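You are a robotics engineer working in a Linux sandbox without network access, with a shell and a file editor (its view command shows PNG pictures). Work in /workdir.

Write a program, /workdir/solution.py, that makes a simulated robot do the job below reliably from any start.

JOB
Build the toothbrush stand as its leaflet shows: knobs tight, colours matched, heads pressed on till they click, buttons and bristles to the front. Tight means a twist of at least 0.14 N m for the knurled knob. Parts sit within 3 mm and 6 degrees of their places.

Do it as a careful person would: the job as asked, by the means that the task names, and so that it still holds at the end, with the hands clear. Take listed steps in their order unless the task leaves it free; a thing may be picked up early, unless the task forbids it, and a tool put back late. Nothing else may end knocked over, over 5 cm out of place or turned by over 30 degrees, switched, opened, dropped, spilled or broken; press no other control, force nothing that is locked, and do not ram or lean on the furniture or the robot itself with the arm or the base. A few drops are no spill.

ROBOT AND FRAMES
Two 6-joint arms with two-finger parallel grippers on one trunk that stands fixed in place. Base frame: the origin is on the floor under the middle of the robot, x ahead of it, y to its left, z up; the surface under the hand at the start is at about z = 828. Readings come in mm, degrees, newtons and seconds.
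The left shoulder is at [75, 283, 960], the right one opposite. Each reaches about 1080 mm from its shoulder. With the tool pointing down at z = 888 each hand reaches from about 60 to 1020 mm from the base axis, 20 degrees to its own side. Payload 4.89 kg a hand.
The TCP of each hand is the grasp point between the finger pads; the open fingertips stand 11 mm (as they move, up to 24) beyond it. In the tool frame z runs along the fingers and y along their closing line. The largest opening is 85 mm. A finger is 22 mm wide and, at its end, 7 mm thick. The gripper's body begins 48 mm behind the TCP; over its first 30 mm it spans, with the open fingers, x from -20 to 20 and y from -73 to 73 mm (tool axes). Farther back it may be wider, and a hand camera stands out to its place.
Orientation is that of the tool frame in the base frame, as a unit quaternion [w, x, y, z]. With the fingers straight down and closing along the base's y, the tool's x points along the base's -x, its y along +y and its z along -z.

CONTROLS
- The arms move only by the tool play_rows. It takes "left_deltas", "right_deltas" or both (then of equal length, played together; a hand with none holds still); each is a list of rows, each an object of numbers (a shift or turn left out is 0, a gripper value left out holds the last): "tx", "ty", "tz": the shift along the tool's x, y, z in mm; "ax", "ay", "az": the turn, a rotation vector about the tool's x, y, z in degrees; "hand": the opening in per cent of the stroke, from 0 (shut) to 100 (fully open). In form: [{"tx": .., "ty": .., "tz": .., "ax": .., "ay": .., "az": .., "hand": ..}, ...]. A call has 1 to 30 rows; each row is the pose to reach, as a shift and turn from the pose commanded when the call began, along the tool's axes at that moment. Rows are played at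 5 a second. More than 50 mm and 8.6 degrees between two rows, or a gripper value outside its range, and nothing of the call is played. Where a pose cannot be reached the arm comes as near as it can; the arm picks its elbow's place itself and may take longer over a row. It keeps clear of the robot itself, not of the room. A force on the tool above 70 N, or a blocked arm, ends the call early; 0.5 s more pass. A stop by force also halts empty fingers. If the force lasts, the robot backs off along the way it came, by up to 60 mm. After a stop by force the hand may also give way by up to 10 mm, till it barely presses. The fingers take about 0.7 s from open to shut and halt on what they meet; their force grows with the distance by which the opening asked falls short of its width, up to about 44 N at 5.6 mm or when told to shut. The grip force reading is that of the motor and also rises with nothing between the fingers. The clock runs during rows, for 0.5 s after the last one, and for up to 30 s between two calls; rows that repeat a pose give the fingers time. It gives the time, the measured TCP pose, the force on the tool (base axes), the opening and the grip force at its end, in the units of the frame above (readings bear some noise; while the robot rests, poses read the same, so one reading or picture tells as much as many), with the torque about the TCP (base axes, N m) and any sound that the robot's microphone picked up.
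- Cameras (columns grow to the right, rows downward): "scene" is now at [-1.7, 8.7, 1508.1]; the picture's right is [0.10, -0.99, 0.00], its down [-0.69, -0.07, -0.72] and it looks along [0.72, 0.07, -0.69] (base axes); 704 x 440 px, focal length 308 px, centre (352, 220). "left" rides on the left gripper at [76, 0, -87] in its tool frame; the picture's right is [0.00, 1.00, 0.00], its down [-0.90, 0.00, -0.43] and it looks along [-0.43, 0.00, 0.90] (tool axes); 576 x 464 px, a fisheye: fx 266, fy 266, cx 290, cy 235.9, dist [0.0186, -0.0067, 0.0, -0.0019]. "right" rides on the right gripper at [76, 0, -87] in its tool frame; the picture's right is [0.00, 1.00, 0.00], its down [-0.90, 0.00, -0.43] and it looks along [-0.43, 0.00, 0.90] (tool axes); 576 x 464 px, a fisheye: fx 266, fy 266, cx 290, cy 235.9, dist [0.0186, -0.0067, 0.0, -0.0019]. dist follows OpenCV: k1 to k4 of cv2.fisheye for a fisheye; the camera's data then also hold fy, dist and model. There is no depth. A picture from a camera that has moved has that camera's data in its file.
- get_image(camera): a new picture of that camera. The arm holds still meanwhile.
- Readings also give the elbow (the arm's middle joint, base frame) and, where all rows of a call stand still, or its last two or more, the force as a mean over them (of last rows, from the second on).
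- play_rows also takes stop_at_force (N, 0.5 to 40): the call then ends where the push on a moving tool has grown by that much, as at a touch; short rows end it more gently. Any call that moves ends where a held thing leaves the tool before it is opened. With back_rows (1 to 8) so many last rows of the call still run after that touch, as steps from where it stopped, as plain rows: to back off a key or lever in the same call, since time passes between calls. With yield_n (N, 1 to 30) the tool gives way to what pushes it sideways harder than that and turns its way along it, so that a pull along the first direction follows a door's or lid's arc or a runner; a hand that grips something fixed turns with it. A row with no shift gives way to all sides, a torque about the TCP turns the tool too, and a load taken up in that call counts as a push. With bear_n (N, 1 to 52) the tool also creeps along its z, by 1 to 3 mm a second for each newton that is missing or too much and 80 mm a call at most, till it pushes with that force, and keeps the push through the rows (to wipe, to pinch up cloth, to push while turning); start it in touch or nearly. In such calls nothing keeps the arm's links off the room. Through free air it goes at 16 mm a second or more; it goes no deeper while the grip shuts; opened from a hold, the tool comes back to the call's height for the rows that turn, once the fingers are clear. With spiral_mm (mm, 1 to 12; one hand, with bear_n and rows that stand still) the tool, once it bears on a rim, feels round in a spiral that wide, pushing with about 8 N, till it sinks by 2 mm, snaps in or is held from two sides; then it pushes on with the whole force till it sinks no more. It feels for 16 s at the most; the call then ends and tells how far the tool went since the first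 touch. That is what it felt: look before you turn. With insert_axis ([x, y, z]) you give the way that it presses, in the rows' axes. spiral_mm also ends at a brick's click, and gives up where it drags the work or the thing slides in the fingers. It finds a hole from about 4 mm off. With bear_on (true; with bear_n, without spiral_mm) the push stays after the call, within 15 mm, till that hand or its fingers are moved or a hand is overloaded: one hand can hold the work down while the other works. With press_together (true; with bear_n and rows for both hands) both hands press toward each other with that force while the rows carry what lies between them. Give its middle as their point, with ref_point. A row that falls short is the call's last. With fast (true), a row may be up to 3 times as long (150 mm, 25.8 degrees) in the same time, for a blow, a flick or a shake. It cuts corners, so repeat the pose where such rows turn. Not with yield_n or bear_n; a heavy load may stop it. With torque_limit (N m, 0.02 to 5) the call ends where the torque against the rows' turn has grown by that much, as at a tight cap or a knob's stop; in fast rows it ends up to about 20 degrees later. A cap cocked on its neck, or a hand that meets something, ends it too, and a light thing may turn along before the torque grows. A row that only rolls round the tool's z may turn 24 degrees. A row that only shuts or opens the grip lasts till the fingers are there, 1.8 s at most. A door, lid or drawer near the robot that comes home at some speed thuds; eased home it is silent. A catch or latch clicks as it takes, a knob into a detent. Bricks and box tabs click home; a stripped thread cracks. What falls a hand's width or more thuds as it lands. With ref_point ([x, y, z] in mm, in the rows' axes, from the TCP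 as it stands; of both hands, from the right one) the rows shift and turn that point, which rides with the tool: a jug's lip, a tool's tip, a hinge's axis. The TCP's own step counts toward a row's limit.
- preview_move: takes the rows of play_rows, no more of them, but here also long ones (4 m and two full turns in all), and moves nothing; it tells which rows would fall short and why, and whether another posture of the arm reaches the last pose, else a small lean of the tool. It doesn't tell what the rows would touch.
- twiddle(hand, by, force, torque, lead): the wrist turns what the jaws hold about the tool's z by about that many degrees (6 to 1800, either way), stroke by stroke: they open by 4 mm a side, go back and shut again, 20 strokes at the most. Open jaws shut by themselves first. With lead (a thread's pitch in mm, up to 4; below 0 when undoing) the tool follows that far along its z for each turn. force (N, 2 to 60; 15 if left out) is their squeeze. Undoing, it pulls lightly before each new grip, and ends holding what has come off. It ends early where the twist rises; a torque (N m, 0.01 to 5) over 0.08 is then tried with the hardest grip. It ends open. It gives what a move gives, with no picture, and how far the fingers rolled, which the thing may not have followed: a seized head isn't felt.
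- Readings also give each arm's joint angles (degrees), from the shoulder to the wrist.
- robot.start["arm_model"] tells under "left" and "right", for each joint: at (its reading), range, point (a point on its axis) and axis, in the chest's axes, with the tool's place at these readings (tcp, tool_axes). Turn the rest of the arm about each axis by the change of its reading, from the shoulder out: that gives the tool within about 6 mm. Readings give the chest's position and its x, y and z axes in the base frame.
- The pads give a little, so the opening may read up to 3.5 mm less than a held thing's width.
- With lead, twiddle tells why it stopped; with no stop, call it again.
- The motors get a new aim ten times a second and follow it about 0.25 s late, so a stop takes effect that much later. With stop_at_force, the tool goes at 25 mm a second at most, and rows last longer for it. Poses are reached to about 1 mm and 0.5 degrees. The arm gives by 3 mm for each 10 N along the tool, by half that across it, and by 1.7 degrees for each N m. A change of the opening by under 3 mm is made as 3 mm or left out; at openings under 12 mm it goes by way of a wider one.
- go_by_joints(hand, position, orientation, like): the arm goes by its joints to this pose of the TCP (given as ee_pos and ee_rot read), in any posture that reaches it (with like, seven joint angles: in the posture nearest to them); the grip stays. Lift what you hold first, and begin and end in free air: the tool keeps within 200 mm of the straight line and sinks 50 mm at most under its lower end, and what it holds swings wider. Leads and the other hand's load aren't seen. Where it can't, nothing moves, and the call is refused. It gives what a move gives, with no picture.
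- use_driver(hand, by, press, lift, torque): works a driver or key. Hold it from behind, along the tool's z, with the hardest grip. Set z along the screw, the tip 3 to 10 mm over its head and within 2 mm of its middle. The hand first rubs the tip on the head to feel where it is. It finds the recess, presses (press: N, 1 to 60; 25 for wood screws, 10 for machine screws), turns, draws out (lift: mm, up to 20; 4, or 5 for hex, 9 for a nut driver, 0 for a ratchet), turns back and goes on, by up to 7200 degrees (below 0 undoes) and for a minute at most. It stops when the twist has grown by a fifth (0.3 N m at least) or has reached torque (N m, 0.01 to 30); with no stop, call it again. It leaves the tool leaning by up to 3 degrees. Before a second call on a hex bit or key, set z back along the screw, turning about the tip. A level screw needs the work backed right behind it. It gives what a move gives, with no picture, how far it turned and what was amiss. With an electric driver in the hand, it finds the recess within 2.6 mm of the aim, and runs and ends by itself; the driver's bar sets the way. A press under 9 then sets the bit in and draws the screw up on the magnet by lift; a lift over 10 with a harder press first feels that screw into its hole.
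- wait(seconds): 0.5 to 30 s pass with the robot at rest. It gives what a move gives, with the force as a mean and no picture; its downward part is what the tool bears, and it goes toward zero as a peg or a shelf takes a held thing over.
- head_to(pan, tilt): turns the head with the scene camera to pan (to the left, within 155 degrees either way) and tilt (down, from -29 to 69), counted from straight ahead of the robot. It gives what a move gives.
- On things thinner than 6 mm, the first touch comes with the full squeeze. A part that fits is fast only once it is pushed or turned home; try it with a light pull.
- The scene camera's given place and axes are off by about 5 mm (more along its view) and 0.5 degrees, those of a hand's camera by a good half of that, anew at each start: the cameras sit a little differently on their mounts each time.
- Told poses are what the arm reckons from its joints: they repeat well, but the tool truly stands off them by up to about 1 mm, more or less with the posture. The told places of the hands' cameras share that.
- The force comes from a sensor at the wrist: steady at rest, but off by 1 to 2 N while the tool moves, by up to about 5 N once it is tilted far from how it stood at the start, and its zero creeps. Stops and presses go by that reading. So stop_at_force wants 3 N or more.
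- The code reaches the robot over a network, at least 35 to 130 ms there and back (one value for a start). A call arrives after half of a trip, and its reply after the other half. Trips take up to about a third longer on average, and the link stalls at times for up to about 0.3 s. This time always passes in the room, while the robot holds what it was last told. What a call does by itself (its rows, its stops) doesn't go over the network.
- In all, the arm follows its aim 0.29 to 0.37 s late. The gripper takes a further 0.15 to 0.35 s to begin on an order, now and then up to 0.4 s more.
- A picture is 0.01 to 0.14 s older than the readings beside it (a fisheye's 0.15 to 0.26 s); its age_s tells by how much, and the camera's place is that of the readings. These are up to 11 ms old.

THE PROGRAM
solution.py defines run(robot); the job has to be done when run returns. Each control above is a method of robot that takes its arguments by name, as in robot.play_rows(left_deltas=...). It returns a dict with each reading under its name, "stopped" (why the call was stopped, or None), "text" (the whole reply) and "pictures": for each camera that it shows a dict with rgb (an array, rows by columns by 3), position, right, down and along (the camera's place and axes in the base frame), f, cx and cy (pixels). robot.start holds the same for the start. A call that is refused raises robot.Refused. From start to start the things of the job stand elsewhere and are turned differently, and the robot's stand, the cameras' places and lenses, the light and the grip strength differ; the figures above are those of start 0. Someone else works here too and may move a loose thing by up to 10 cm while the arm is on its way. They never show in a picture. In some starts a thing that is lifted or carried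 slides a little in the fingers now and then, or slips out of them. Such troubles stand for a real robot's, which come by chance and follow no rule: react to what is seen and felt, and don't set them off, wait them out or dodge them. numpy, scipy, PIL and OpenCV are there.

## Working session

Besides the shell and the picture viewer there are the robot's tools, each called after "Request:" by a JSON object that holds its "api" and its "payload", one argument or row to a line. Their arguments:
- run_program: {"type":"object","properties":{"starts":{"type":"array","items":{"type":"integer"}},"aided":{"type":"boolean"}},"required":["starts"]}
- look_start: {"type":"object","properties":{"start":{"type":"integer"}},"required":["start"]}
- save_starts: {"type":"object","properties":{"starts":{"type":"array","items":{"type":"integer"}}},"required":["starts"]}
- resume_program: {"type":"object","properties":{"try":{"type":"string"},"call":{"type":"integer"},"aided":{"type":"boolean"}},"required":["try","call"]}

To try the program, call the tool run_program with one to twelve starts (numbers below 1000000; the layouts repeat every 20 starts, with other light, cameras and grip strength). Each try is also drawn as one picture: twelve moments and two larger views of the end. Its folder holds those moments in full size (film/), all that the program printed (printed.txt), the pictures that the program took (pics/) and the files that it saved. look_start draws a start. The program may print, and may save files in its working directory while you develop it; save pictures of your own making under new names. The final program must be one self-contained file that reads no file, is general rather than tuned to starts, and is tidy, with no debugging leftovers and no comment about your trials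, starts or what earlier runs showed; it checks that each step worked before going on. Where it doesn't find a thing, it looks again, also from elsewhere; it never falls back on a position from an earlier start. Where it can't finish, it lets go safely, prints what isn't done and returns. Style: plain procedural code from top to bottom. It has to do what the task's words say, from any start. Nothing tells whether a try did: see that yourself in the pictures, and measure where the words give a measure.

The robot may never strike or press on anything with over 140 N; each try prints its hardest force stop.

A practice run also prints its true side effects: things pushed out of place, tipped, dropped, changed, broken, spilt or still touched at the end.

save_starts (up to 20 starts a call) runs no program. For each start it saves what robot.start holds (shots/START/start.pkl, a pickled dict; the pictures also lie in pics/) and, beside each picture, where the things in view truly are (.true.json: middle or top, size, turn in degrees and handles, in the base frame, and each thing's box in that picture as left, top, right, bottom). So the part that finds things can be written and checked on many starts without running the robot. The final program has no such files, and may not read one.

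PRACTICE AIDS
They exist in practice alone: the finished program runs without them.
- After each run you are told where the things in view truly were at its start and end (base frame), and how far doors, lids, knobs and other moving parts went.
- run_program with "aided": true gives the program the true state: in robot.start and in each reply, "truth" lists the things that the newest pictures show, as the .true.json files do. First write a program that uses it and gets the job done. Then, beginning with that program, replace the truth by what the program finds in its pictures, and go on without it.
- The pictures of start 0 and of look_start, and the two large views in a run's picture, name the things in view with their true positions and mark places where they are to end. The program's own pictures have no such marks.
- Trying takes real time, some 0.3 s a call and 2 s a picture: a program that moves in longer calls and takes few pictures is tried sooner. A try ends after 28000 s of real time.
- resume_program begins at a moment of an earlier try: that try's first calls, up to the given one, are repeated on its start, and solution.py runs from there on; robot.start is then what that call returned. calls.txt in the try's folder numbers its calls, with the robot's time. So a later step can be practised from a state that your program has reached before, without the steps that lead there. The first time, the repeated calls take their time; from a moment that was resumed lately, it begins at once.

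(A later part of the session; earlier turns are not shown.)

```bash
cd /workdir && ls && wc -l src/* && cat src/a_head.py src/b_arm.py
```

```text
__pycache__
build.sh
core.py
dev_cal.py
dev_col.py
dev_geo.py
dev_reach.py
dev_truth.py
dev_truth2.py
devlib.py
explib.py
lint.py
mkdrop.py
mkdrop2.py
old
pics
runs
shots
solution.py
src
start0
t_base.py
t_cal.py
t_cl.py
t_d.py
t_data.py
t_det.py
t_fall.py
t_fall2.py
t_fc.py
t_find.py
t_fit.py
t_fit2.py
t_gr.py
t_h.py
t_h2.py
t_h3.py
t_h4.py
t_h5.py
t_k.py
t_kn.py
t_lab.py
t_lab2.py
t_lab3.py
t_leaf.py
t_lp.py
t_ly.py
t_m.py
t_m2.py
t_m3.py
t_mock.py
t_n.py
t_plan.py
t_prof.py
t_rad.py
t_rand.py
t_reg.py
t_reg2.py
t_sh.py
t_sp.py
t_tray.py
t_wb.py
t_x.py
t_y.py
v
   132 src/a_head.py
    94 src/b_arm.py
   146 src/c_move.py
   324 src/d_see.py
    70 src/dev.txt
   129 src/e_world.py
   268 src/f_find.py
   155 src/g_survey.py
   165 src/h_plan.py
   487 src/i_handle.py
    59 src/j_main.py
     1 src/known.txt
    30 src/z_data.py
    38 src/z_drop.py
    27 src/z_jam.py
     1 src/z_none.py
   129 src/z_phys.py
  2255 total
"""Builds the toothbrush stand: spacers, rack plate, knobs, handles, heads, beaker.

Lengths are in mm, angles in degrees, forces in N. A pose is [x, y, z, yaw, tilt]: the tool
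points down, is tilted about its closing line (towards its camera's side) and then yawed.
"""
import itertools
import re

import cv2
import numpy as np
from scipy.optimize import least_squares
from scipy.spatial.transform import Rotation

# The kit. Places on the base run along it from the middle of its four discs.
BASE_THICK = 22.5
DISCS = (-67.5, -22.5, 22.5, 67.5)
DISC_RADIUS = 18.5
RODS = (-106.0, 106.0)
ROD_HEIGHT = 74.5
RING = 159.0
PLATE_HOLE = 14.2
TRAY_FLOOR = 4.0
TRAY_HALF = (130.0, 100.0)
TRAY_RIM = 18.0
LEAFLET_LEAN = 33.0
LABEL_HALF_ANGLE = 20.0
BUTTON_AT, BUTTON_RADIUS = (0.0, -13.5, 92.0), 3.2
SIZE = {  # radius and height
    "spacer": (7.5, 55.0), "knob": (11.0, 18.0), "beaker": (28.0, 85.0),
    "handle": (13.0, 150.0), "head": (6.8, 68.0), "plate": (24.0, 8.0),
}
PROFILE = {  # heights and radii of the coloured bodies
    "handle": ((0, 13.0), (108, 13.0), (129, 9.6)),
    "head": ((0, 6.5), (14, 7.0), (30, 4.9), (42, 3.5), (50, 3.1)),
    "beaker": ((0, 28.0), (85, 28.0)),
}
SEAT = {  # how high a part's foot is set above the base, and how far above that it meets its rod, hole or ring
    "spacer": (0.0, 74.5), "plate": (55.0, 19.5), "knob": (68.5, 6.0),
    "handle": (0.0, 63.0), "head": (143.0, 7.0), "beaker": (0.0, 5.0),
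}
GRASP = {  # the height at which a part is taken, how far beyond the TCP that lies, and its width there
    "spacer": (42.0, 5.0, 16.0), "plate": (10.0, 12.5, 48.0), "knob": (12.0, 15.0, 22.0),
    "handle": (103.0, 5.0, 26.0), "head": (55.0, 1.0, 13.0), "beaker": (68.0, 5.0, 56.0),
}
FALLEN_GRASPS = {"spacer": (42, 30), "knob": (17, 9), "handle": (103, 80, 55), "head": (19,), "beaker": (68, 45)}
TRAVEL = {"head": 13.0, "knob": 5.5}  # how much farther a seated part is pressed or screwed
HOLDERS = {"handle": (17.5, 22.0), "head": (2.5, 16.0)}  # radius and height of what holds them in their tray
COLOURS = ("blue", "pink", "green", "orange")
HUES = {  # middle hue, its tolerance, least saturation
    "blue": (225, 25, 0.40), "pink": (340, 24, 0.16), "green": (112, 40, 0.28),
    "orange": (20, 14, 0.70), "teal": (174, 18, 0.35), "bamboo": (42, 10, 0.33), "wood": (25, 10, 0.22),
    "brown": (35, 19, 0.33), "bristle": (200, 13, 0.35),
}

# The robot.
UPPER_ARM, FOREARM, ARM_OFFSET, WRIST, TOOL = 425.0, 392.2, 134.0, 100.0, 242.0
STROKE = 85.0
CAMERA = np.array([76.0, 0.0, -87.0])
SIDE = {"left": 1, "right": -1}
UP = np.array([0.0, 0.0, 1.0])

state = {}


class Trouble(Exception):
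    """A step did not work."""


# ---------------------------------------------------------------- geometry

def heading(angle):
    return np.array([np.cos(np.radians(angle)), np.sin(np.radians(angle)), 0.0])


def wrap(angle):
    return (angle + 180.0) % 360.0 - 180.0


def bearing(vector):
    return np.degrees(np.arctan2(vector[1], vector[0]))


def unit(vectors):
    return vectors / (np.linalg.norm(vectors, axis=-1, keepdims=True) + 1e-9)


def yaw_axes(yaw):
    return np.stack([heading(yaw), heading(yaw + 90), UP], 1)


def lying_axes(direction):
    return np.stack([heading(direction + 90), UP, heading(direction)], 1)


def tool_axes(pose):
    c, s = np.cos(np.radians(pose[4])), np.sin(np.radians(pose[4]))
    return yaw_axes(pose[3]) @ np.array([[-c, 0, -s], [0, 1, 0], [s, 0, -c]])


def make_pose(point, yaw, tilt=0.0):
    return np.array([point[0], point[1], point[2], yaw, tilt], float)


def raised(pose, height):
    return pose + np.array([0, 0, height, 0, 0])


def upright(part):
    return part["axes"][2, 2] > 0.95


def middle_of(part):
    return part["at"] + part["axes"][:, 2] * SIZE[part["kind"]][1] / 2


def turn_over(part):
    part.update(at=2 * middle_of(part) - part["at"], axes=part["axes"] * (1, -1, -1))


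def yaw_of(part):
    return bearing(part["axes"][:, 0])


def name_of(part):
    return " ".join(filter(None, (part.get("colour"), part["kind"])))


def on_base(along, height=0.0, across=0.0):
    """A point given in the frame of the stand's base; across is positive towards its back."""
    base = state["base"]
    return base["at"] + yaw_axes(base["yaw"]) @ np.array([along, across, height])


# ---------------------------------------------------------------- arm and room model

def arm_azimuth(hand, wrist):
    """The way the arm points when its wrist is at that place."""
    out = wrist - state["shoulder"][hand]
    return bearing(out) + SIDE[hand] * np.degrees(np.arcsin(ARM_OFFSET / max(np.hypot(out[0], out[1]), ARM_OFFSET + 1)))


def arm_shape(hand, pose):
    """Returns the reach to spare (below 0: out of reach) and balls that cover the arm."""
    axes, shoulder = tool_axes(pose), state["shoulder"][hand]
    wrist = pose[:3] - TOOL * axes[:, 2]
    azimuth = arm_azimuth(hand, wrist)
    normal = heading(azimuth + 90)
    link = np.cross(axes[:, 2], normal)
    link /= np.linalg.norm(link)
    knuckle = wrist - WRIST * link
    forearm_end = knuckle + SIDE[hand] * ARM_OFFSET * normal
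    span = forearm_end - shoulder
    length = np.linalg.norm(span)
    roll = np.degrees(np.arctan2(link @ axes[:, 1], -link @ axes[:, 0]))
    roll = abs(pose[3] - azimuth + wrap(-roll - pose[3] + azimuth))
    spare = min(UPPER_ARM + FOREARM - 6 - length, length - 250, 5 * (170 - roll))
    foot = min((length ** 2 + UPPER_ARM ** 2 - FOREARM ** 2) / (2 * length), UPPER_ARM)
    elbow = shoulder + (span * foot + np.cross(span, normal) * np.sqrt(UPPER_ARM ** 2 - foot ** 2)) / length
    centres = [wrist, knuckle, (knuckle + forearm_end) / 2]
    centres += [forearm_end + (elbow - forearm_end) * k for k in (0, 0.15, 0.3, 0.45)]
    return spare, np.c_[centres, np.full(len(centres), 52.0)]


def fingertip(opening):
    """How far the fingertips stand beyond the TCP."""
    return np.sqrt(57.15 ** 2 - (opening / 2 - 5.4) ** 2) - 32.6


def gripper_shape(opening):
    """Balls (x, y, z, radius) that cover the gripper, in the tool frame."""
    opening = round(opening)
    if opening not in state["shapes"]:
        half, tip = opening / 2, fingertip(opening)
        knee = np.array([57 + 0.11 * opening, -64 - 0.28 * opening])
        rods = [  # from (y, z), to (y, z), radius, half width
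            ((half + 3.5, tip - 3.5), (half + 3.5, tip - 36), 3.5, 8),
            ((half + 9, tip - 9), (half + 9, tip - 36), 4, 6),
            ((half + 9, tip - 43), (half + 27, tip - 51), 6.5, 9),
            ((half + 27, tip - 51), knee, 6.5, 9),
            ((half + 8, tip - 46), (14, -80), 6, 14),
            (knee, (30, -84), 6.5, 3),
            ((6, -59), (32, -84), 10, 11),
        ]
        balls = []
        for start, end, radius, width in rods:
            count = int(np.hypot(*np.subtract(end, start)) / radius) + 2
            for y, z in np.linspace(start, end, count):
                balls += [(x, s * y, z, radius) for x in (-width, 0, width) for s in (-1, 1)]
        balls += [(x, y, -110, 12) for x in (-27, 0, 27) for y in (-20, 20)]
        balls += [(0, 0, z, 41) for z in (-125, -150, -175, -200)]
        balls += [(-46, y, z, 13) for y in (-9, 9) for z in (-92, -105, -118)]
        balls += [(78, 0, -100, 21), (55, 0, -114, 11)]
        state["shapes"][opening] = np.array(balls, float)
    return state["shapes"][opening]


def block(centre, half, yaw=0.0, corner=0.0, axes=None):
    """An obstacle: a box whose upright edges may be rounded."""
    axes = yaw_axes(yaw) if axes is None else axes
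    return np.r_[centre, axes.ravel(), half, corner]


def post(foot, radius, height, axes=np.eye(3)):
    return block(foot + axes[:, 2] * height / 2, (radius, radius, height / 2), corner=radius, axes=axes)


def distances(points, blocks):
    """Signed distance of each point (columns) from each block (rows)."""
    local = np.abs((points[None] - blocks[:, None, :3]) @ blocks[:, 3:12].reshape(-1, 3, 3))
    corner = blocks[:, None, 15]
    beyond = local - blocks[:, None, 12:15]
    flat = beyond[..., :2] + corner[..., None]
    side = np.linalg.norm(np.maximum(flat, 0), axis=2) + np.minimum(flat.max(2), 0) - corner
    top = beyond[..., 2]
    return np.hypot(np.maximum(side, 0), np.maximum(top, 0)) + np.minimum(np.maximum(side, top), 0)


def clearance(hand, pose, balls, blocks):
    """Returns the reach to spare and the least gap (30 at most) between arm, gripper or load and the blocks."""
    spare, arm = arm_shape(hand, pose)
    centres = pose[:3] + balls[:, :3] @ tool_axes(pose).T
    gap = min(30.0, (distances(arm[:, :3], blocks) - arm[:, 3]).min())
    near = blocks[distances(centres[::7], blocks).min(1) < 130]
    if len(near):
        gap = min(gap, (distances(centres, near) - balls[:, 3]).min())
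    return spare, gap
```

```bash
cd /workdir && cat src/c_move.py src/e_world.py
```

```text
# ---------------------------------------------------------------- moving

def call(name, **arguments):
    try:
        state["reply"] = getattr(state["robot"], name)(**arguments)
    except state["robot"].Refused as refusal:
        raise Trouble("the robot refused: %s" % refusal)
    if re.search("heard:.*(snap|click)", state["reply"]["text"]):
        state["clicked"] = True
    return state["reply"]


def measured(hand):
    """The TCP's place and the tool's axes, as last read."""
    reply = state["reply"]
    w, x, y, z = reply[hand + "_ee_rot"]
    return np.array(reply[hand + "_ee_pos"], float), Rotation.from_quat([x, y, z, w]).as_matrix()


def pose_of(hand):
    place, axes = measured(hand)
    joints = state["reply"][hand + "_joint angles"]
    rough = (joints[6] - joints[0]) * SIDE[hand]
    yaw = rough + wrap(np.degrees(np.arctan2(-axes[0, 1], axes[1, 1])) - rough)
    return make_pose(place, yaw, np.degrees(np.arctan2(-axes[:, 2] @ heading(yaw), -axes[2, 2])))


def opening_of(hand):
    return float(np.clip(state["reply"][hand + "_opening"], 0, STROKE))


def force_on(hand):
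    return np.array(state["reply"][hand + "_contact_force"], float)


def make_row(shift, turn=(0, 0, 0)):
    return dict(zip(("tx", "ty", "tz", "ax", "ay", "az"), map(float, np.r_[shift, turn])))


def play(hand, rows, **options):
    return call("play_rows", **{hand + "_deltas": rows}, **options)


def play_poses(hand, poses, opening=None, **options):
    """Plays the poses as rows; returns why the arm was stopped, or None."""
    for first in range(0, len(poses), 30):
        place, axes = measured(hand)
        rows = [make_row(axes.T @ (pose[:3] - place),
                         Rotation.from_matrix(axes.T @ tool_axes(pose)).as_rotvec(degrees=True))
                for pose in poses[first:first + 30]]
        if opening is not None:
            rows[0]["hand"] = 100 * opening / STROKE
        if play(hand, rows, **options)["stopped"]:
            return state["reply"]["stopped"]
    return None


def spaced(waypoints, step, turn=8.0):
    """Poses along the waypoints, at most a step or a turn apart."""
    waypoints = np.array(waypoints)
    legs = np.diff(waypoints, axis=0)
    lengths = np.maximum(np.linalg.norm(legs[:, :3], axis=1) / step, np.linalg.norm(legs[:, 3:], axis=1) / turn)
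    poses = []
    for start, leg, length in zip(waypoints, legs, lengths):
        count = int(np.ceil(length))
        poses += [start + leg * k / count for k in range(1, count + 1)]
    return poses or [waypoints[-1]]


def glide(hand, waypoints, opening=None, step=35.0, **options):
    """Moves through the waypoints and comes to rest."""
    start = pose_of(hand)
    poses = [start] + spaced([start] + list(waypoints), step)
    if len(poses) > 3:
        poses[1:-1] = [0.7 * poses[0] + 0.3 * poses[1]] + poses[1:-1] + [0.3 * poses[-2] + 0.7 * poses[-1]]
    stopped = play_poses(hand, poses[1:] + poses[-1:], opening, **options)
    if stopped:
        raise Trouble("the %s hand was stopped: %s" % (hand, stopped))


def shift(hand, by, step=5.0, **options):
    """Shifts the tool in a straight line; returns why it was stopped, or None."""
    by = measured(hand)[1].T @ np.asarray(by, float)
    count = int(np.clip(np.ceil(np.linalg.norm(by) / step), 1, 29))
    rows = [make_row(by * k / count) for k in range(1, count + 1)]
    return play(hand, rows + rows[-1:], **options)["stopped"]


def set_opening(hand, opening):
    """Opens or shuts the fingers; returns the opening reached."""
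    play(hand, [{"hand": 100 * opening / STROKE}] * 2)
    return opening_of(hand)


def carried(hand):
    """Balls that cover what the hand holds."""
    return np.concatenate([np.zeros((0, 4))] + [load_shape(part) for part in state["parts"] if part.get("held") == hand])


def within_reach(hand, pose, spare=15.0):
    """The pose, drawn in towards the shoulder as far as the arm's reach asks."""
    pose = pose.copy()
    inward = state["shoulder"][hand][:2] - pose[:2]
    for _ in range(30):
        if arm_shape(hand, pose)[0] >= spare:
            break
        pose[:2] += 10 * inward / np.linalg.norm(inward)
    return pose


def travel(hand, goal, opening=None):
    """Goes to the goal by a way that keeps arm, gripper and load clear of everything known."""
    start, blocks = pose_of(hand), obstacles()
    load = carried(hand)
    balls = np.r_[gripper_shape(opening_of(hand)), load]
    if opening is not None and abs(opening - opening_of(hand)) > 3:
        balls = np.r_[balls, gripper_shape(opening)]
    ends = [clearance(hand, pose, balls, blocks) for pose in (start, goal)]
    if ends[1][0] < -12:
        raise Trouble("the %s hand cannot reach there" % hand)
    least_spare = min(0.0, ends[0][0], ends[1][0]) - 1
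    ways, detours = [[goal]], []
    for height in max(start[2], goal[2]) + np.array([0, 25, 50, 80, 120, 160, 220]):
        above = [within_reach(hand, raised(pose, height - pose[2]), 3) for pose in (start, goal)]
        middle = (above[0] + above[1]) / 2
        middle[:2] += 0.2 * (state["shoulder"][hand][:2] * (1, 0) - middle[:2])
        ways.append(above + [goal])
        (detours if len(load) else ways).append([above[0], middle, above[1], goal])  # it may leave the counter
    best = (-np.inf, None)
    for way in ways + detours:
        worst = np.inf
        for pose in spaced([start] + way, 16, 8):
            spare, gap = clearance(hand, pose, balls, blocks)
            wanted = min([25.0] + [end[1] + 0.15 * np.linalg.norm(pose[:3] - at[:3])
                                   for end, at in zip(ends, (start, goal))])
            worst = min(worst, gap - wanted, -100 if spare < least_spare else np.inf)
            if worst <= best[0]:
                break
        if worst > best[0]:
            best = (worst, way)
        if best[0] > -1:
            break
    if best[0] < -18:
        raise Trouble("no clear way for the %s hand" % hand)
    glide(hand, best[1], opening, 35 if len(load) else 45)


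# ---------------------------------------------------------------- what stands where
# A part is a dict: kind, colour, at (the middle of its foot), axes (x along the stand's row, z its
# own axis) and, as the job goes on: along (its place on the base), held (by which hand), grip,
# lost, fallen, placed (on its seat), fast (pressed home or turned right) and done.

def parts_of(kind, **having):
    return [part for part in state["parts"]
            if part["kind"] == kind and all(part.get(key, False) == value for key, value in having.items())]


def part_blocks(part):
    radius, height = SIZE[part["kind"]]
    at, axes = part["at"], part["axes"]
    if part["kind"] == "plate":
        return [block(at + axes[:, 2] * height / 2, (120, radius, height / 2), axes=axes)]
    if part["kind"] == "handle":
        return [post(at, radius, 116, axes), post(at, 11, 130, axes), post(at, 2.5, height, axes)]
    if part["kind"] == "head":
        return [post(at, radius, height, axes), block(at + axes @ (0, -6, 61), (7, 5, 7), axes=axes)]
    return [post(at, radius, height, axes)]


def load_shape(part):
    """Balls that cover a held part, in the tool frame."""
    radius, height = SIZE[part["kind"]]
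    if part["kind"] == "plate":
        points, radius = [(x, y, 4) for x in range(-115, 116, 10) for y in (-19, 0, 19)], 5.0
    else:
        points = [(0, 0, z) for z in np.linspace(0.7 * radius, height - radius, int(height / radius) + 1)]
    offset, axes = part["grip"]
    return np.c_[offset + np.array(points) @ axes.T, np.full(len(points), radius)]


def base_block():
    return block(on_base(36, -BASE_THICK / 2), (162, 45, BASE_THICK / 2), state["base"]["yaw"])


def floor_under(points):
    """The height of the counter, tray floor, base or fitted plate under the points."""
    flat = np.reshape(points, (-1, 3)) * (1, 1, 0) + UP * (state["table"] + 1)
    floor = np.full(len(flat), state["table"])
    supports = [(block(tray["at"], TRAY_HALF + (50,), tray["yaw"]), TRAY_FLOOR) for tray in state["trays"].values()]
    supports.append((base_block(), BASE_THICK))
    if parts_of("plate", placed=True):
        supports.append((block(on_base(0), (120, 24, 50), state["base"]["yaw"]), BASE_THICK + SEAT["handle"][1]))
    for support, height in supports:
        floor[distances(flat, support[None])[0] < 0] = state["table"] + height
    return floor.reshape(np.shape(points)[:-1])


def rim_through(part):
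    """The yaw of the tray's rim that the part is wedged on, or None if it stands free."""
    tray = state["trays"]["left"]
    beyond = np.abs((part["at"] - tray["at"]) @ yaw_axes(tray["yaw"]))[:2] - TRAY_HALF
    if part["kind"] == "spacer" and upright(part) and -6.5 < beyond.max() < 3:
        return tray["yaw"] + 90 * (beyond[0] > beyond[1])
    return None


def other(hand):
    return "right" if hand == "left" else "left"


BEHIND_TRAY = {"left": ((-65, 265), (235, 100, 215)), "right": ((110, 190), (190, 50, 90))}


def obstacles(without=()):
    """What the hands keep clear of: all that is known, and the room behind and beside the trays."""
    table = state["table"]
    blocks = [block((900, 0, table - 200), (520, 1500, 200))]
    if "base" in state:
        blocks += [base_block(), post(on_base(RING), 32, 5)] + [post(on_base(along), 3, ROD_HEIGHT) for along in RODS]
        blocks += [post(on_base(along), 3, 9) for along in DISCS] + state["holders"] + state["busy"]
    for part in state["parts"]:
        if "at" in part and not part.get("held") and not any(part is left_out for left_out in without):
            blocks += part_blocks(part)
    for hand, tray in state["trays"].items():
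        axes = yaw_axes(tray["yaw"])
        for centre, half in (((-128, 0), (2, 100, TRAY_RIM)), ((128, 0), (2, 100, TRAY_RIM)),
                             ((0, -98), (130, 2, TRAY_RIM)), ((0, 98), (130, 2, TRAY_RIM)),
                             ((0, 0), TRAY_HALF + (TRAY_FLOOR,)), ((0, 330), (320, 100, 215)), BEHIND_TRAY[hand]):
            blocks.append(block(tray["at"] + axes[:, :2] @ centre, half, axes=axes))
        if "room" in tray:  # this tray has two pegs and two rests for the plate; the leaflet leans back beside it
            blocks += [post(tray["at"] + axes @ (-90, across, 0), 3.5, TRAY_RIM) for across in (-55, 0)]
            blocks += [block(tray["at"] + axes @ (along, 64, 0), (5, 28, TRAY_RIM), axes=axes) for along in (-70, 70)]
            leaning = axes @ Rotation.from_euler("x", 90 - LEAFLET_LEAN, degrees=True).as_matrix()
            middle = tray["at"] + axes @ (-200 - tray["room"], -130, 0) + leaning @ (0, 148, -90)
            blocks.append(block(middle, (200, 148, 90), axes=leaning))
    return np.array(blocks)


def park(hand):
    travel(hand, make_pose((380, 400 * SIDE[hand], state["table"] + 320), 0))


def use(hand):
    """Gets the other hand out of the way."""
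    if state["working"] != hand:
        park(other(hand))
        state["working"] = hand


def viewpoint(hand, point, distance, yaw, tilt=0.0):
    """A free pose within reach whose tool points at the point from about that far away."""
    pose = make_pose(point, yaw, tilt)
    pose[:3] -= distance * tool_axes(pose)[:, 2]
    blocks = obstacles()
    balls = np.r_[gripper_shape(STROKE), carried(hand)]
    for height in range(0, 260, 15):
        tried = within_reach(hand, raised(pose, height), 25)
        if clearance(hand, tried, balls, blocks)[1] > 22:
            break
    return tried


def look_around(hand, point, looks):
    """Views of a point; each look is a yaw (inwards for either hand), a tilt and a distance."""
    use(hand)
    views = []
    for yaw, tilt, distance in looks:
        pose = viewpoint(hand, point, distance, yaw * SIDE[hand], tilt)
        if arm_shape(hand, pose)[0] > 0:
            travel(hand, pose, None if len(carried(hand)) else STROKE)
            views.append(look(hand))
    if not views:
        raise Trouble("the %s hand cannot look there" % hand)
    return views
```

```bash
cd /workdir && cat src/f_find.py src/g_survey.py
```

```text
# ---------------------------------------------------------------- finding the parts

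def blend(views, grid, name):
    """How well the named colour fits at the grid's points, averaged over the views that see them."""
    total, seen = 0.03, 0.1
    for view in views:
        free = sample(view, grid, "free")
        total, seen = total + sample(view, grid, name) * free, seen + free
    return smooth(total / seen, 1)


def floor_grid(centre, spread, cell):
    grid = level_grid(centre, spread, spread, cell)
    grid[..., 2] = floor_under(grid)
    return grid


def peaks(grid, score, apart, least):
    """The best few places on a grid, some way apart."""
    score, found = score.copy(), []
    while len(found) < 6 and score.max() > least:
        found.append((grid.reshape(-1, 3)[score.argmax()].copy(), score.max()))
        score[np.linalg.norm((grid - found[-1][0])[..., :2], axis=2) < apart] = -1
    return found


def spot_tray(views, near, colour):
    """A tray of the given colour."""
    grid = level_grid(np.r_[near[:2], state["table"] + TRAY_RIM - 4], 270, 300, 3.0)
    inside = blend(views, grid, colour)
    outside = 1 - inside
    rim = [(sign * TRAY_HALF[0], across, sign, 0) for sign in (-1, 1) for across in (-80, -50, -20, 10, 30)]
    rim += [(along, -TRAY_HALF[1], 0, -1) for along in range(-105, 106, 30)]
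    probes = [(layer, along + out * x, across + out * y)
              for along, across, x, y in rim for layer, out in ((inside, -7), (outside, 6))]
    at, yaw, score = match(grid, probes, range(-120, -59, 2))
    return {"at": np.r_[at[:2], state["table"]], "yaw": yaw} if score > 0.7 else None


def room_beside(views, tray):
    """How far from the tray's middle the bare counter reaches on the leaflet's side."""
    grid = level_grid(np.array([-200.0, 0, 0]), 54, 70, 2.0)[::-1]
    bare = blend(views, tray["at"] + grid @ yaw_axes(tray["yaw"]).T, "wood").mean(1)
    return -grid[np.argmax(np.r_[bare[:-1] < 0.7, True]), 0, 0] - 3


def spot_plate(views, near, spread):
    """Where the plate may be if it lies level, its foot as high as the given point."""
    grid = level_grid(near + UP * SIZE["plate"][1], spread + 130, spread + 130, 2.5)
    wood = blend(views, grid, "bamboo")
    bare = 1 - wood
    probes = [(wood, along, across) for along in (-115, -92, -45, 0, 45, 92, 115) for across in (-19, 19)]
    probes += [(bare, along, across) for along in (-92, -30, 30, 92) for across in (-31, 31)]
    probes += [(bare, along, across) for along in (-127, 127) + DISCS for across in (-4, 4)]
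    at, yaw, score = match(grid, probes, range(-180, 0, 3))
    return [(at - UP * SIZE["plate"][1], yaw_axes(yaw))] if score > 0.6 else []


def body_likeness(views, part, feet, axis):
    """How well a handle, head or beaker with its foot at each of the points fits the views."""
    profile = np.array(PROFILE[part["kind"]])
    colour = part.get("colour", "teal")
    heights = {"handle": (35, 55, 108, 122), "head": (4, 14, 26), "beaker": (8, 42, 78)}[part["kind"]]
    total, seen = 0.0, 0.3
    for view in views:
        for height in heights:
            centres = feet + height * axis
            aside = unit(np.cross(axis, centres - view["place"]))
            inner, outer = 0.5 * np.interp(height, *profile.T) * aside, (SIZE[part["kind"]][0] + 5) * aside
            fit = sum(sample(view, centres + side * inner, colour) - 0.7 * sample(view, centres + side * outer, colour)
                      for side in (-1, 1)) / 2
            free = sample(view, centres, "free")
            total, seen = total + fit * free, seen + free
    return smooth(total / seen, 1)


def top_likeness(views, kind, feet):
    """How well the top of a spacer, knob or beaker with its foot at each of the points fits the views.

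    A steel top is brighter than the tray, and less colourful than the counter.
    """
    cell = feet[1, 0, 0] - feet[0, 0, 0]
    inner, outer = {"spacer": (3.9, 7.8), "knob": (-1, 9.7), "beaker": (23.5, 28.0)}[kind]
    radii = np.linalg.norm(level_grid(np.zeros(3), round(outer + 3), round(outer + 3), cell), axis=2)
    pattern = (np.clip(outer - radii + 0.5, 0, 1) * np.clip(radii - inner + 0.5, 0, 1)).astype(np.float32)
    pattern -= pattern.mean()
    tops, total, seen = feet + UP * SIZE[kind][1], 0.01, 0.04
    for view in views:
        free, rgb = sample(view, tops, "free"), sample(view, tops)
        if kind == "beaker":
            marks = [rgb[..., 1] * sample(view, tops, "teal")]
        else:
            marks = [rgb.min(2), np.clip(0.6 - 1.2 * np.ptp(rgb, axis=2), 0, 1) ** 2]
        total, seen = total + np.sqrt(np.clip(marks, 0, 0.75)) * free, seen + free
    scores = []
    for layer in total / seen:
        picture = np.pad(layer.astype(np.float32), len(pattern) // 2, mode="edge")
        contrast = cv2.matchTemplate(picture, pattern, cv2.TM_CCORR) / (pattern ** 2).sum()
        scores.append(cv2.matchTemplate(picture, pattern, cv2.TM_CCOEFF_NORMED) * np.clip(contrast / 0.12, 0, 1))
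    return np.where(floor_under(feet) == state["table"] + TRAY_FLOOR, scores[0], np.max(scores, 0))


def ruled_out(part, at, axes):
    """Whether the part, put there, would be inside something else or where it was twice sought in vain."""
    points = at + np.outer((0.5, 0.75), axes[:, 2]) * SIZE[part["kind"]][1]
    return (distances(points, obstacles([part])).min() < -2
            or sum(np.linalg.norm(points[0] - miss) < 8 for miss in part.get("missed", ())) > 1)


def spot_upright(views, part, near, spread, perches):
    """Where the part may stand, on the floor or at any of the given heights above it; the likeliest place first."""
    kind, found = part["kind"], []
    slim = kind in ("handle", "head")
    for perch in perches:
        feet = floor_grid(near, spread + SIZE[kind][0] + 4, 2.0 if slim else 1.0) + UP * perch
        likeness = body_likeness(views, part, feet, UP) if slim else top_likeness(views, kind, feet)
        found += peaks(feet, likeness, SIZE[kind][0] + 5, 0.25 if kind in PROFILE else 0.4)
    axes = yaw_axes(yaw_of(part) if "axes" in part else -90.0)
    return [(foot, axes) for foot, _ in sorted(found, key=lambda peak: -peak[1])]


def find_upright(views, part, near, spread, perches=(0,)):
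    """Looks for the part standing near a point; notes where it is and returns whether it was found."""
    kind = part["kind"]
    if kind == "plate":
        guesses = spot_plate(views, near, spread)
        play = (8, 8, 15, 8, 8, 5) if part.get("fallen") and len(views) > 1 else (8, 8, 5, 0.3, 0.3, 5)
    else:
        guesses = spot_upright(views, part, near, spread, perches)
        play = (8, 8, 4, 6, 6, 0) if kind == "beaker" and part.get("fallen") else (8, 8, 4 * (len(perches) > 1), 0, 0, 0)
    steel, lost = kind in ("spacer", "knob"), part.get("lost")
    fits = [fit_outline(views, outline_of(dict(part, axes=axes)), at, axes, play, (3, 1.5) if steel else (8, 4, 2))
            for at, axes in guesses]
    least = 0.52 if lost and (steel or kind == "head") else 0.4
    fits = [fit for fit in fits if fit[2] > least and not ruled_out(part, *fit[:2])]
    if fits:
        at, axes, _, _ = max(fits, key=lambda fit: fit[2]) if lost else fits[0]
        if kind != "plate" and at[2] < floor_under(at) + 3:
            at[2] = floor_under(at)
        part.update(at=at, axes=axes)
    return bool(fits)


def find_standing(views, part, near, spread):
    """Looks for the part near a point, where it may also have come to rest on a rim or on the stand."""
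    if part["kind"] == "plate":
        return any(find_upright(views, part, np.r_[near[:2], state["table"] + height], spread) for height in (12, 88))
    return find_upright(views, part, near, spread, (0, 7, 14))


def streak_likeness(layers, kind, direction):
    """How well the streaky shine of a spacer or knob that lies that way fits each view's layers at each point."""
    length, half = SIZE[kind][1], {"spacer": 5.0, "knob": 7.5}[kind]
    offsets = level_grid(np.zeros(3), length // 2 + 14, length // 2 + 14, 1.0) @ yaw_axes(direction)
    along, across = np.abs(offsets[..., 0]), np.abs(offsets[..., 1])
    zones = [(along < length / 2 - 1) & (across < half) & (side * offsets[..., 1] >= 0) & (end * offsets[..., 0] >= 0)
             for side in (-1, 1) for end in (-1, 1)]
    zones.append((np.abs(along - length / 2 - 9) < 4) & (across < half))
    zones.append((along < length / 2) & (np.abs(across - half - 9) < 2))
    c, s, _ = heading(direction)
    total, seen = 0.0, 0.3
    for slope_x, slope_y, grey, free in layers:
        crosswise, lengthwise = np.minimum(np.abs([slope_y * c - slope_x * s, slope_x * c + slope_y * s]) / 0.12, 1)
        total, seen = total + (crosswise - 1.5 * lengthwise) * grey * free, seen + free
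    means = [cv2.filter2D((total / seen).astype(np.float32), -1, (zone / zone.sum()).astype(np.float32)) for zone in zones]
    return np.min(means[:4], 0) - np.maximum(np.max(means[4:], 0), 0)


def spot_lying(views, part, near, spread):
    """Where the part may lie on its side: its middle and the way its axis points."""
    kind = part["kind"]
    radius, length = SIZE[kind]
    grid = floor_grid(near, spread + length / 2, 2.0 if kind in PROFILE else 1.0) + UP * radius
    if kind not in PROFILE:
        layers = []
        for view in views:
            slopes = np.gradient(smooth(np.sqrt(np.clip(sample(view, grid).mean(2), 0, 1)), 0.6))
            layers.append((*slopes, sample(view, grid, "grey"), sample(view, grid, "free")))
        directions = np.arange(0, 180, 6 if kind == "spacer" else 10)
        scores = np.array([streak_likeness(layers, kind, direction) for direction in directions])
        ways = directions[scores.argmax(0)].ravel()
        return [(at, ways[np.linalg.norm(grid - at, axis=2).argmin()], score)
                for at, score in peaks(grid, scores.max(0), length, 0.13)]
    heights, radii = np.array(PROFILE[kind]).T
    inside = blend(views, grid, part.get("colour", "teal"))
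    outside = 1 - inside
    probes = [(outside, height - length / 2, across) for height in (-7, heights[-1] + 12) for across in (-3, 0, 3)]
    for height in np.linspace(4, heights[-1] - 4, 7):
        for side in (-1, 1):
            radius = np.interp(height, heights, radii)
            probes.append((inside, height - length / 2, side * 0.5 * radius))
            probes.append((outside, height - length / 2, side * (radius + 5)))
    found = []
    for _ in range(3):
        at, direction, score = match(grid, probes, range(0, 360, 6))
        if score < 0.68:
            break
        found.append((at, direction, score))
        inside[np.linalg.norm((grid - at)[..., :2], axis=2) < length / 2] = 0
    return found


def find_lying(views, part, near, spread):
    """Looks for the part lying near a point; notes where it is and returns whether it was found."""
    kind = part["kind"]
    length = SIZE[kind][1]
    for middle, direction, _ in spot_lying(views, part, near, spread) if kind != "plate" else ():
        axes = lying_axes(direction)
        fits = [(middle - axes[:, 2] * length / 2, axes, 1.0, 0)]
        if kind in PROFILE:
            other_end = fits[0][0] + axes[:, 2] * (PROFILE[kind][-1][0] + 2), lying_axes(direction + 180)
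            fits = [fit_outline(views, outline_of(dict(part, axes=axes)), *guess, (8, 8, 6, 10, 10, 10), (8, 5, 3, 1.5))
                    for guess in (fits[0][:2], other_end)]
        at, axes, share, _ = max(fits, key=lambda fit: fit[3])
        if share > 0.45 and not ruled_out(part, at, axes):
            part.update(at=at, axes=axes)
            return True
    return False


def end_darkness(views, part, height):
    """How dark the middle of one end of a part looks, from 0 to 1; middling if no view shows that end."""
    outward = part["axes"][:, 2] * (1 if height else -1)
    centre = part["at"] + height * part["axes"][:, 2]
    points = circle(centre, 0.15 * SIZE[part["kind"]][0], 8, part["axes"])[0][None]
    around = circle(centre, 0.65 * SIZE[part["kind"]][0], 16, part["axes"])[0][None]
    if part["kind"] == "beaker":
        around = circle(middle_of(part), SIZE["beaker"][0], 16, part["axes"])[0][None]
    shares = [sample(view, points).mean() / (np.median(sample(view, around).mean(2)) + 0.02) for view in views
              if unit(view["place"] - centre) @ outward > 0.3 and sample(view, points, "free").min() > 0.5]
    return 1 - min(np.median(shares), 1) if shares else 0.3


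def bristle_yaw(views, part):
    """The yaw of an upright head; None if the views do not show its bristles."""
    ways = np.array([heading(angle) for angle in range(0, 360, 2)])
    grid = part["at"] + np.array([60, 61.5, 63])[:, None, None] * UP + 10 * ways
    total, seen = 0.0, 0.2
    for view in views:
        weight = sample(view, grid, "free") * np.clip(4 * (unit(view["place"] - grid) * ways).sum(2) - 0.6, 0, 1)
        total, seen = total + (sample(view, grid, "bristle") * weight).sum(0), seen + weight.sum(0)
    share = total / seen
    score = np.mean([np.roll(share, step) for step in range(-9, 10)], 0) - np.mean(
        [np.roll(share, side * step) for step in range(14, 24) for side in (-1, 1)], 0)
    if score.max() < 0.15:
        return None
    steps = score.argmax() + np.arange(-15, 16)
    weights = np.maximum(share[steps % 180] - 0.25 * score.max(), 0)
    return wrap(2 * (weights @ steps) / weights.sum() + 90)


def label_yaw(views, part):
    """The yaw of an upright handle; None if the views do not show its button and label."""
    def outline(*seen):
        return [limbs(*seen, PROFILE["handle"], 66) + (part["colour"], None)] + label_outline(*seen)

    best, most = None, 20
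    for view, turn in itertools.product(views, range(-45, 46, 15)):
        sight = unit(view["place"] - middle_of(part))
        if sight[2] < 0.92:
            at, axes, _, _ = fit_outline([view], outline, part["at"], yaw_axes(bearing(sight) + 90 + turn),
                                         (1.5, 1.5, 1.5, 0.5, 0.5, 15), (2.5, 2, 1.2))
            count = fit_outline([view], label_outline, at, axes, np.zeros(6), (1.2,))[3]
            if count > most and -axes[:, 1] @ heading(bearing(sight)) > 0.6:
                best, most = bearing(axes[:, 0]), count
    return best


# ---------------------------------------------------------------- surveying

CALIBRATION_LOOKS = ((0, 0, 170), (0, -28, 140), (70, 0, 115), (100, 22, 120),
                     (0, 12, 115), (-70, 25, 120), (-120, 0, 115), (-40, -15, 125))
TRAY_LOOKS = {"left": ((0, 0, 150), (70, 0, 150), (-20, -20, 170)),
              "right": ((0, -20, 190), (40, -30, 170), (-40, -30, 170))}
SEARCH_LOOKS = ((0, -15, 200), (65, 0, 180), (-50, -20, 180))
SEAT_LOOKS = ((40, -20, 120), (-40, -20, 120))
CLOSE_LOOKS = ((135, -25, 120), (45, -25, 120), (0, 10, 110), (-45, -25, 120), (-135, -25, 120))


def find_base():
    """Finds the base roughly, with the head's camera or else with a hand's."""
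    base = spot_base(make_view(state["robot"].start["pictures"]["scene"]))
    for hand, sideways in (("right", 0), ("left", 0), ("right", -200), ("left", 200)):
        if base is None:
            base = spot_base(look_around(hand, (720, sideways, state["table"]), ((0, 0, 330),))[0])
    if base is None:
        raise Trouble("the base was not found")
    state["base"] = base


def calibrate(hand):
    """Looks at the discs from many sides to find the camera's true place on the hand."""
    for _ in range(3):
        views = look_around(hand, on_base(0), CALIBRATION_LOOKS[:1])
        state["base"] = spot_base(views[0]) or state["base"]
        if fit_mount(hand, views + look_around(hand, on_base(0), CALIBRATION_LOOKS[1:])):
            return
    raise Trouble("the base could not be measured")


def survey_tray(hand, colour, parts):
    """Finds the tray on the hand's side of the base, and the parts in it."""
    views, tray = [], None
    for aside, ahead in ((280, 0), (340, -90), (220, 90)):
        if tray is None:
            point = on_base(36) + (ahead, SIDE[hand] * aside, 0)
            views += look_around(hand, point, ((0, -10, 270),))
            tray = spot_tray(views, point, colour)
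    if tray is None:
        raise Trouble("the %s tray was not found" % hand)
    state["trays"][hand] = tray
    if hand == "left":
        tray["room"] = room_beside(views, tray)
    views = look_around(hand, tray["at"] + UP * (10 if hand == "left" else 60), TRAY_LOOKS[hand])
    for part in parts:
        near = tray["at"] + UP * (TRAY_RIM if part["kind"] == "plate" else 0)
        part["last seen"] = near
        part["lost"] = not find_upright(views, part, near, 140)
        if part["kind"] in HOLDERS and not part["lost"]:
            state["holders"].append(post(part["at"], *HOLDERS[part["kind"]]))


def face_by_row(parts):
    """Handles and heads that stand in a row in their tray face across that row."""
    standing = [part for part in parts if "at" in part]
    tray = yaw_axes(state["trays"]["right"]["yaw"])
    slopes = []
    for first, second in itertools.combinations(standing, 2):
        along, across, _ = (first["at"] - second["at"]) @ tray
        if first["kind"] == second["kind"] and abs(across) < 0.1 * abs(along):
            slopes.append(np.degrees(np.arctan(across / along)))
    for part in standing:
        part["axes"] = tray @ yaw_axes(np.median(slopes) if slopes else 0.0)


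def survey():
    """Calibrates both hands' cameras on the base and finds the trays and all the parts."""
    brushes = parts_of("handle") + parts_of("head")
    others = [part for kind in ("plate", "beaker", "spacer", "knob") for part in parts_of(kind)]
    find_base()
    calibrate("right")
    survey_tray("right", "grey", brushes)
    face_by_row(brushes)
    calibrate("left")
    survey_tray("left", "black", others)
    for part in state["parts"]:
        if part["lost"]:
            search(part)


def nearer_hand(point):
    spare = {hand: arm_shape(hand, make_pose(np.r_[point[:2], state["table"] + 200], 0))[0] for hand in state["mount"]}
    return state["working"] if spare[state["working"]] > 60 else max(spare, key=spare.get)


def examine(part):
    """Looks at a roughly found part from all round: just where it is, which end is which, where it faces."""
    kind, middle = part["kind"], middle_of(part)
    views, blocks = look_around(nearer_hand(middle), middle, CLOSE_LOOKS), obstacles([part])
    views = [view for view in views if distances(np.linspace(view["place"], middle + 8 * UP, 60), blocks).min() > 0] or views
    if not (find_standing(views, part, middle, 25) or find_lying(views, part, middle, 25)):
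        part.setdefault("missed", []).append(middle)
        return False
    if kind == "knob" or (kind == "beaker" and not upright(part)):
        foot, top = (end_darkness(views, part, height) for height in (0, SIZE[kind][1]))
        if (top > foot) == (kind == "knob"):
            turn_over(part)
    moved = part.get("fallen") or np.linalg.norm(part["at"] - part["last seen"]) > 4
    if kind in ("handle", "head") and upright(part) and moved:
        yaw = (label_yaw if kind == "handle" else bristle_yaw)(views, part)
        part["axes"] = part["axes"] if yaw is None else yaw_axes(yaw)
    return True


def search(part):
    """Looks for a part where it was last seen, then all over the work area; returns whether it was found."""
    last = part["last seen"] = part.pop("at", part["last seen"])
    sweep = [on_base(36) + (ahead, aside, 0) for ahead in (-140, 90) for aside in (-460, -230, 0, 230, 420)]
    for point in [last] + sorted(sweep, key=lambda point: np.linalg.norm(point - last)):
        point = np.r_[point[:2], state["table"] + 40]
        try:
            views = look_around(nearer_hand(point), point, SEARCH_LOOKS)
            if any(find(views, part, point, 150) and examine(part) for find in (find_standing, find_lying)):
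                part.update(lost=False, fallen=not upright(part))
                return True
        except Trouble as trouble:
            print("Looking elsewhere:", trouble)
        part.pop("at", None)
    return False


def follow_stand(views, guesses=()):
    """Measures the stand anew, from where it was and from any guesses; returns whether the views showed it."""
    base = state["base"]
    before = base["at"], yaw_axes(base["yaw"])
    fits = [fit_outline(views, stand_outline, *guess, (8, 8, 0, 0, 0, 3), (6, 3, 1.5)) for guess in (before, *guesses)]
    at, axes, _, count = max(fits, key=lambda fit: fit[3])
    if count < 45:
        return False
    base["at"], base["yaw"] = at, bearing(axes[:, 0])
    for part in state["parts"]:
        if part.get("placed"):
            part["at"] = at + axes @ before[1].T @ (part["at"] - before[0])
            part["axes"] = axes @ before[1].T @ part["axes"]
    return True


def locate_stand(hand):
    """Looks for the stand from farther off, in case it has been moved; returns the views taken."""
    views, level = [], UP * SEAT["plate"][0]
    for yaw in (0, 50, -50):
        views += look_around(hand, on_base(36) + level + (30, 0, 0), ((yaw, -20, 170),))
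        if parts_of("plate", placed=True):
            ends = heading(state["base"]["yaw"])
            guesses = [(at - level, yaw_axes(bearing(axes[:, 0] * (axes[:, 0] @ ends))))
                       for at, axes in spot_plate(views, on_base(0) + level, 110)]
        else:
            guesses = [(base["at"], yaw_axes(base["yaw"])) for base in [spot_base(views[-1])] if base]
        if follow_stand(views, guesses):
            break
    return views
```

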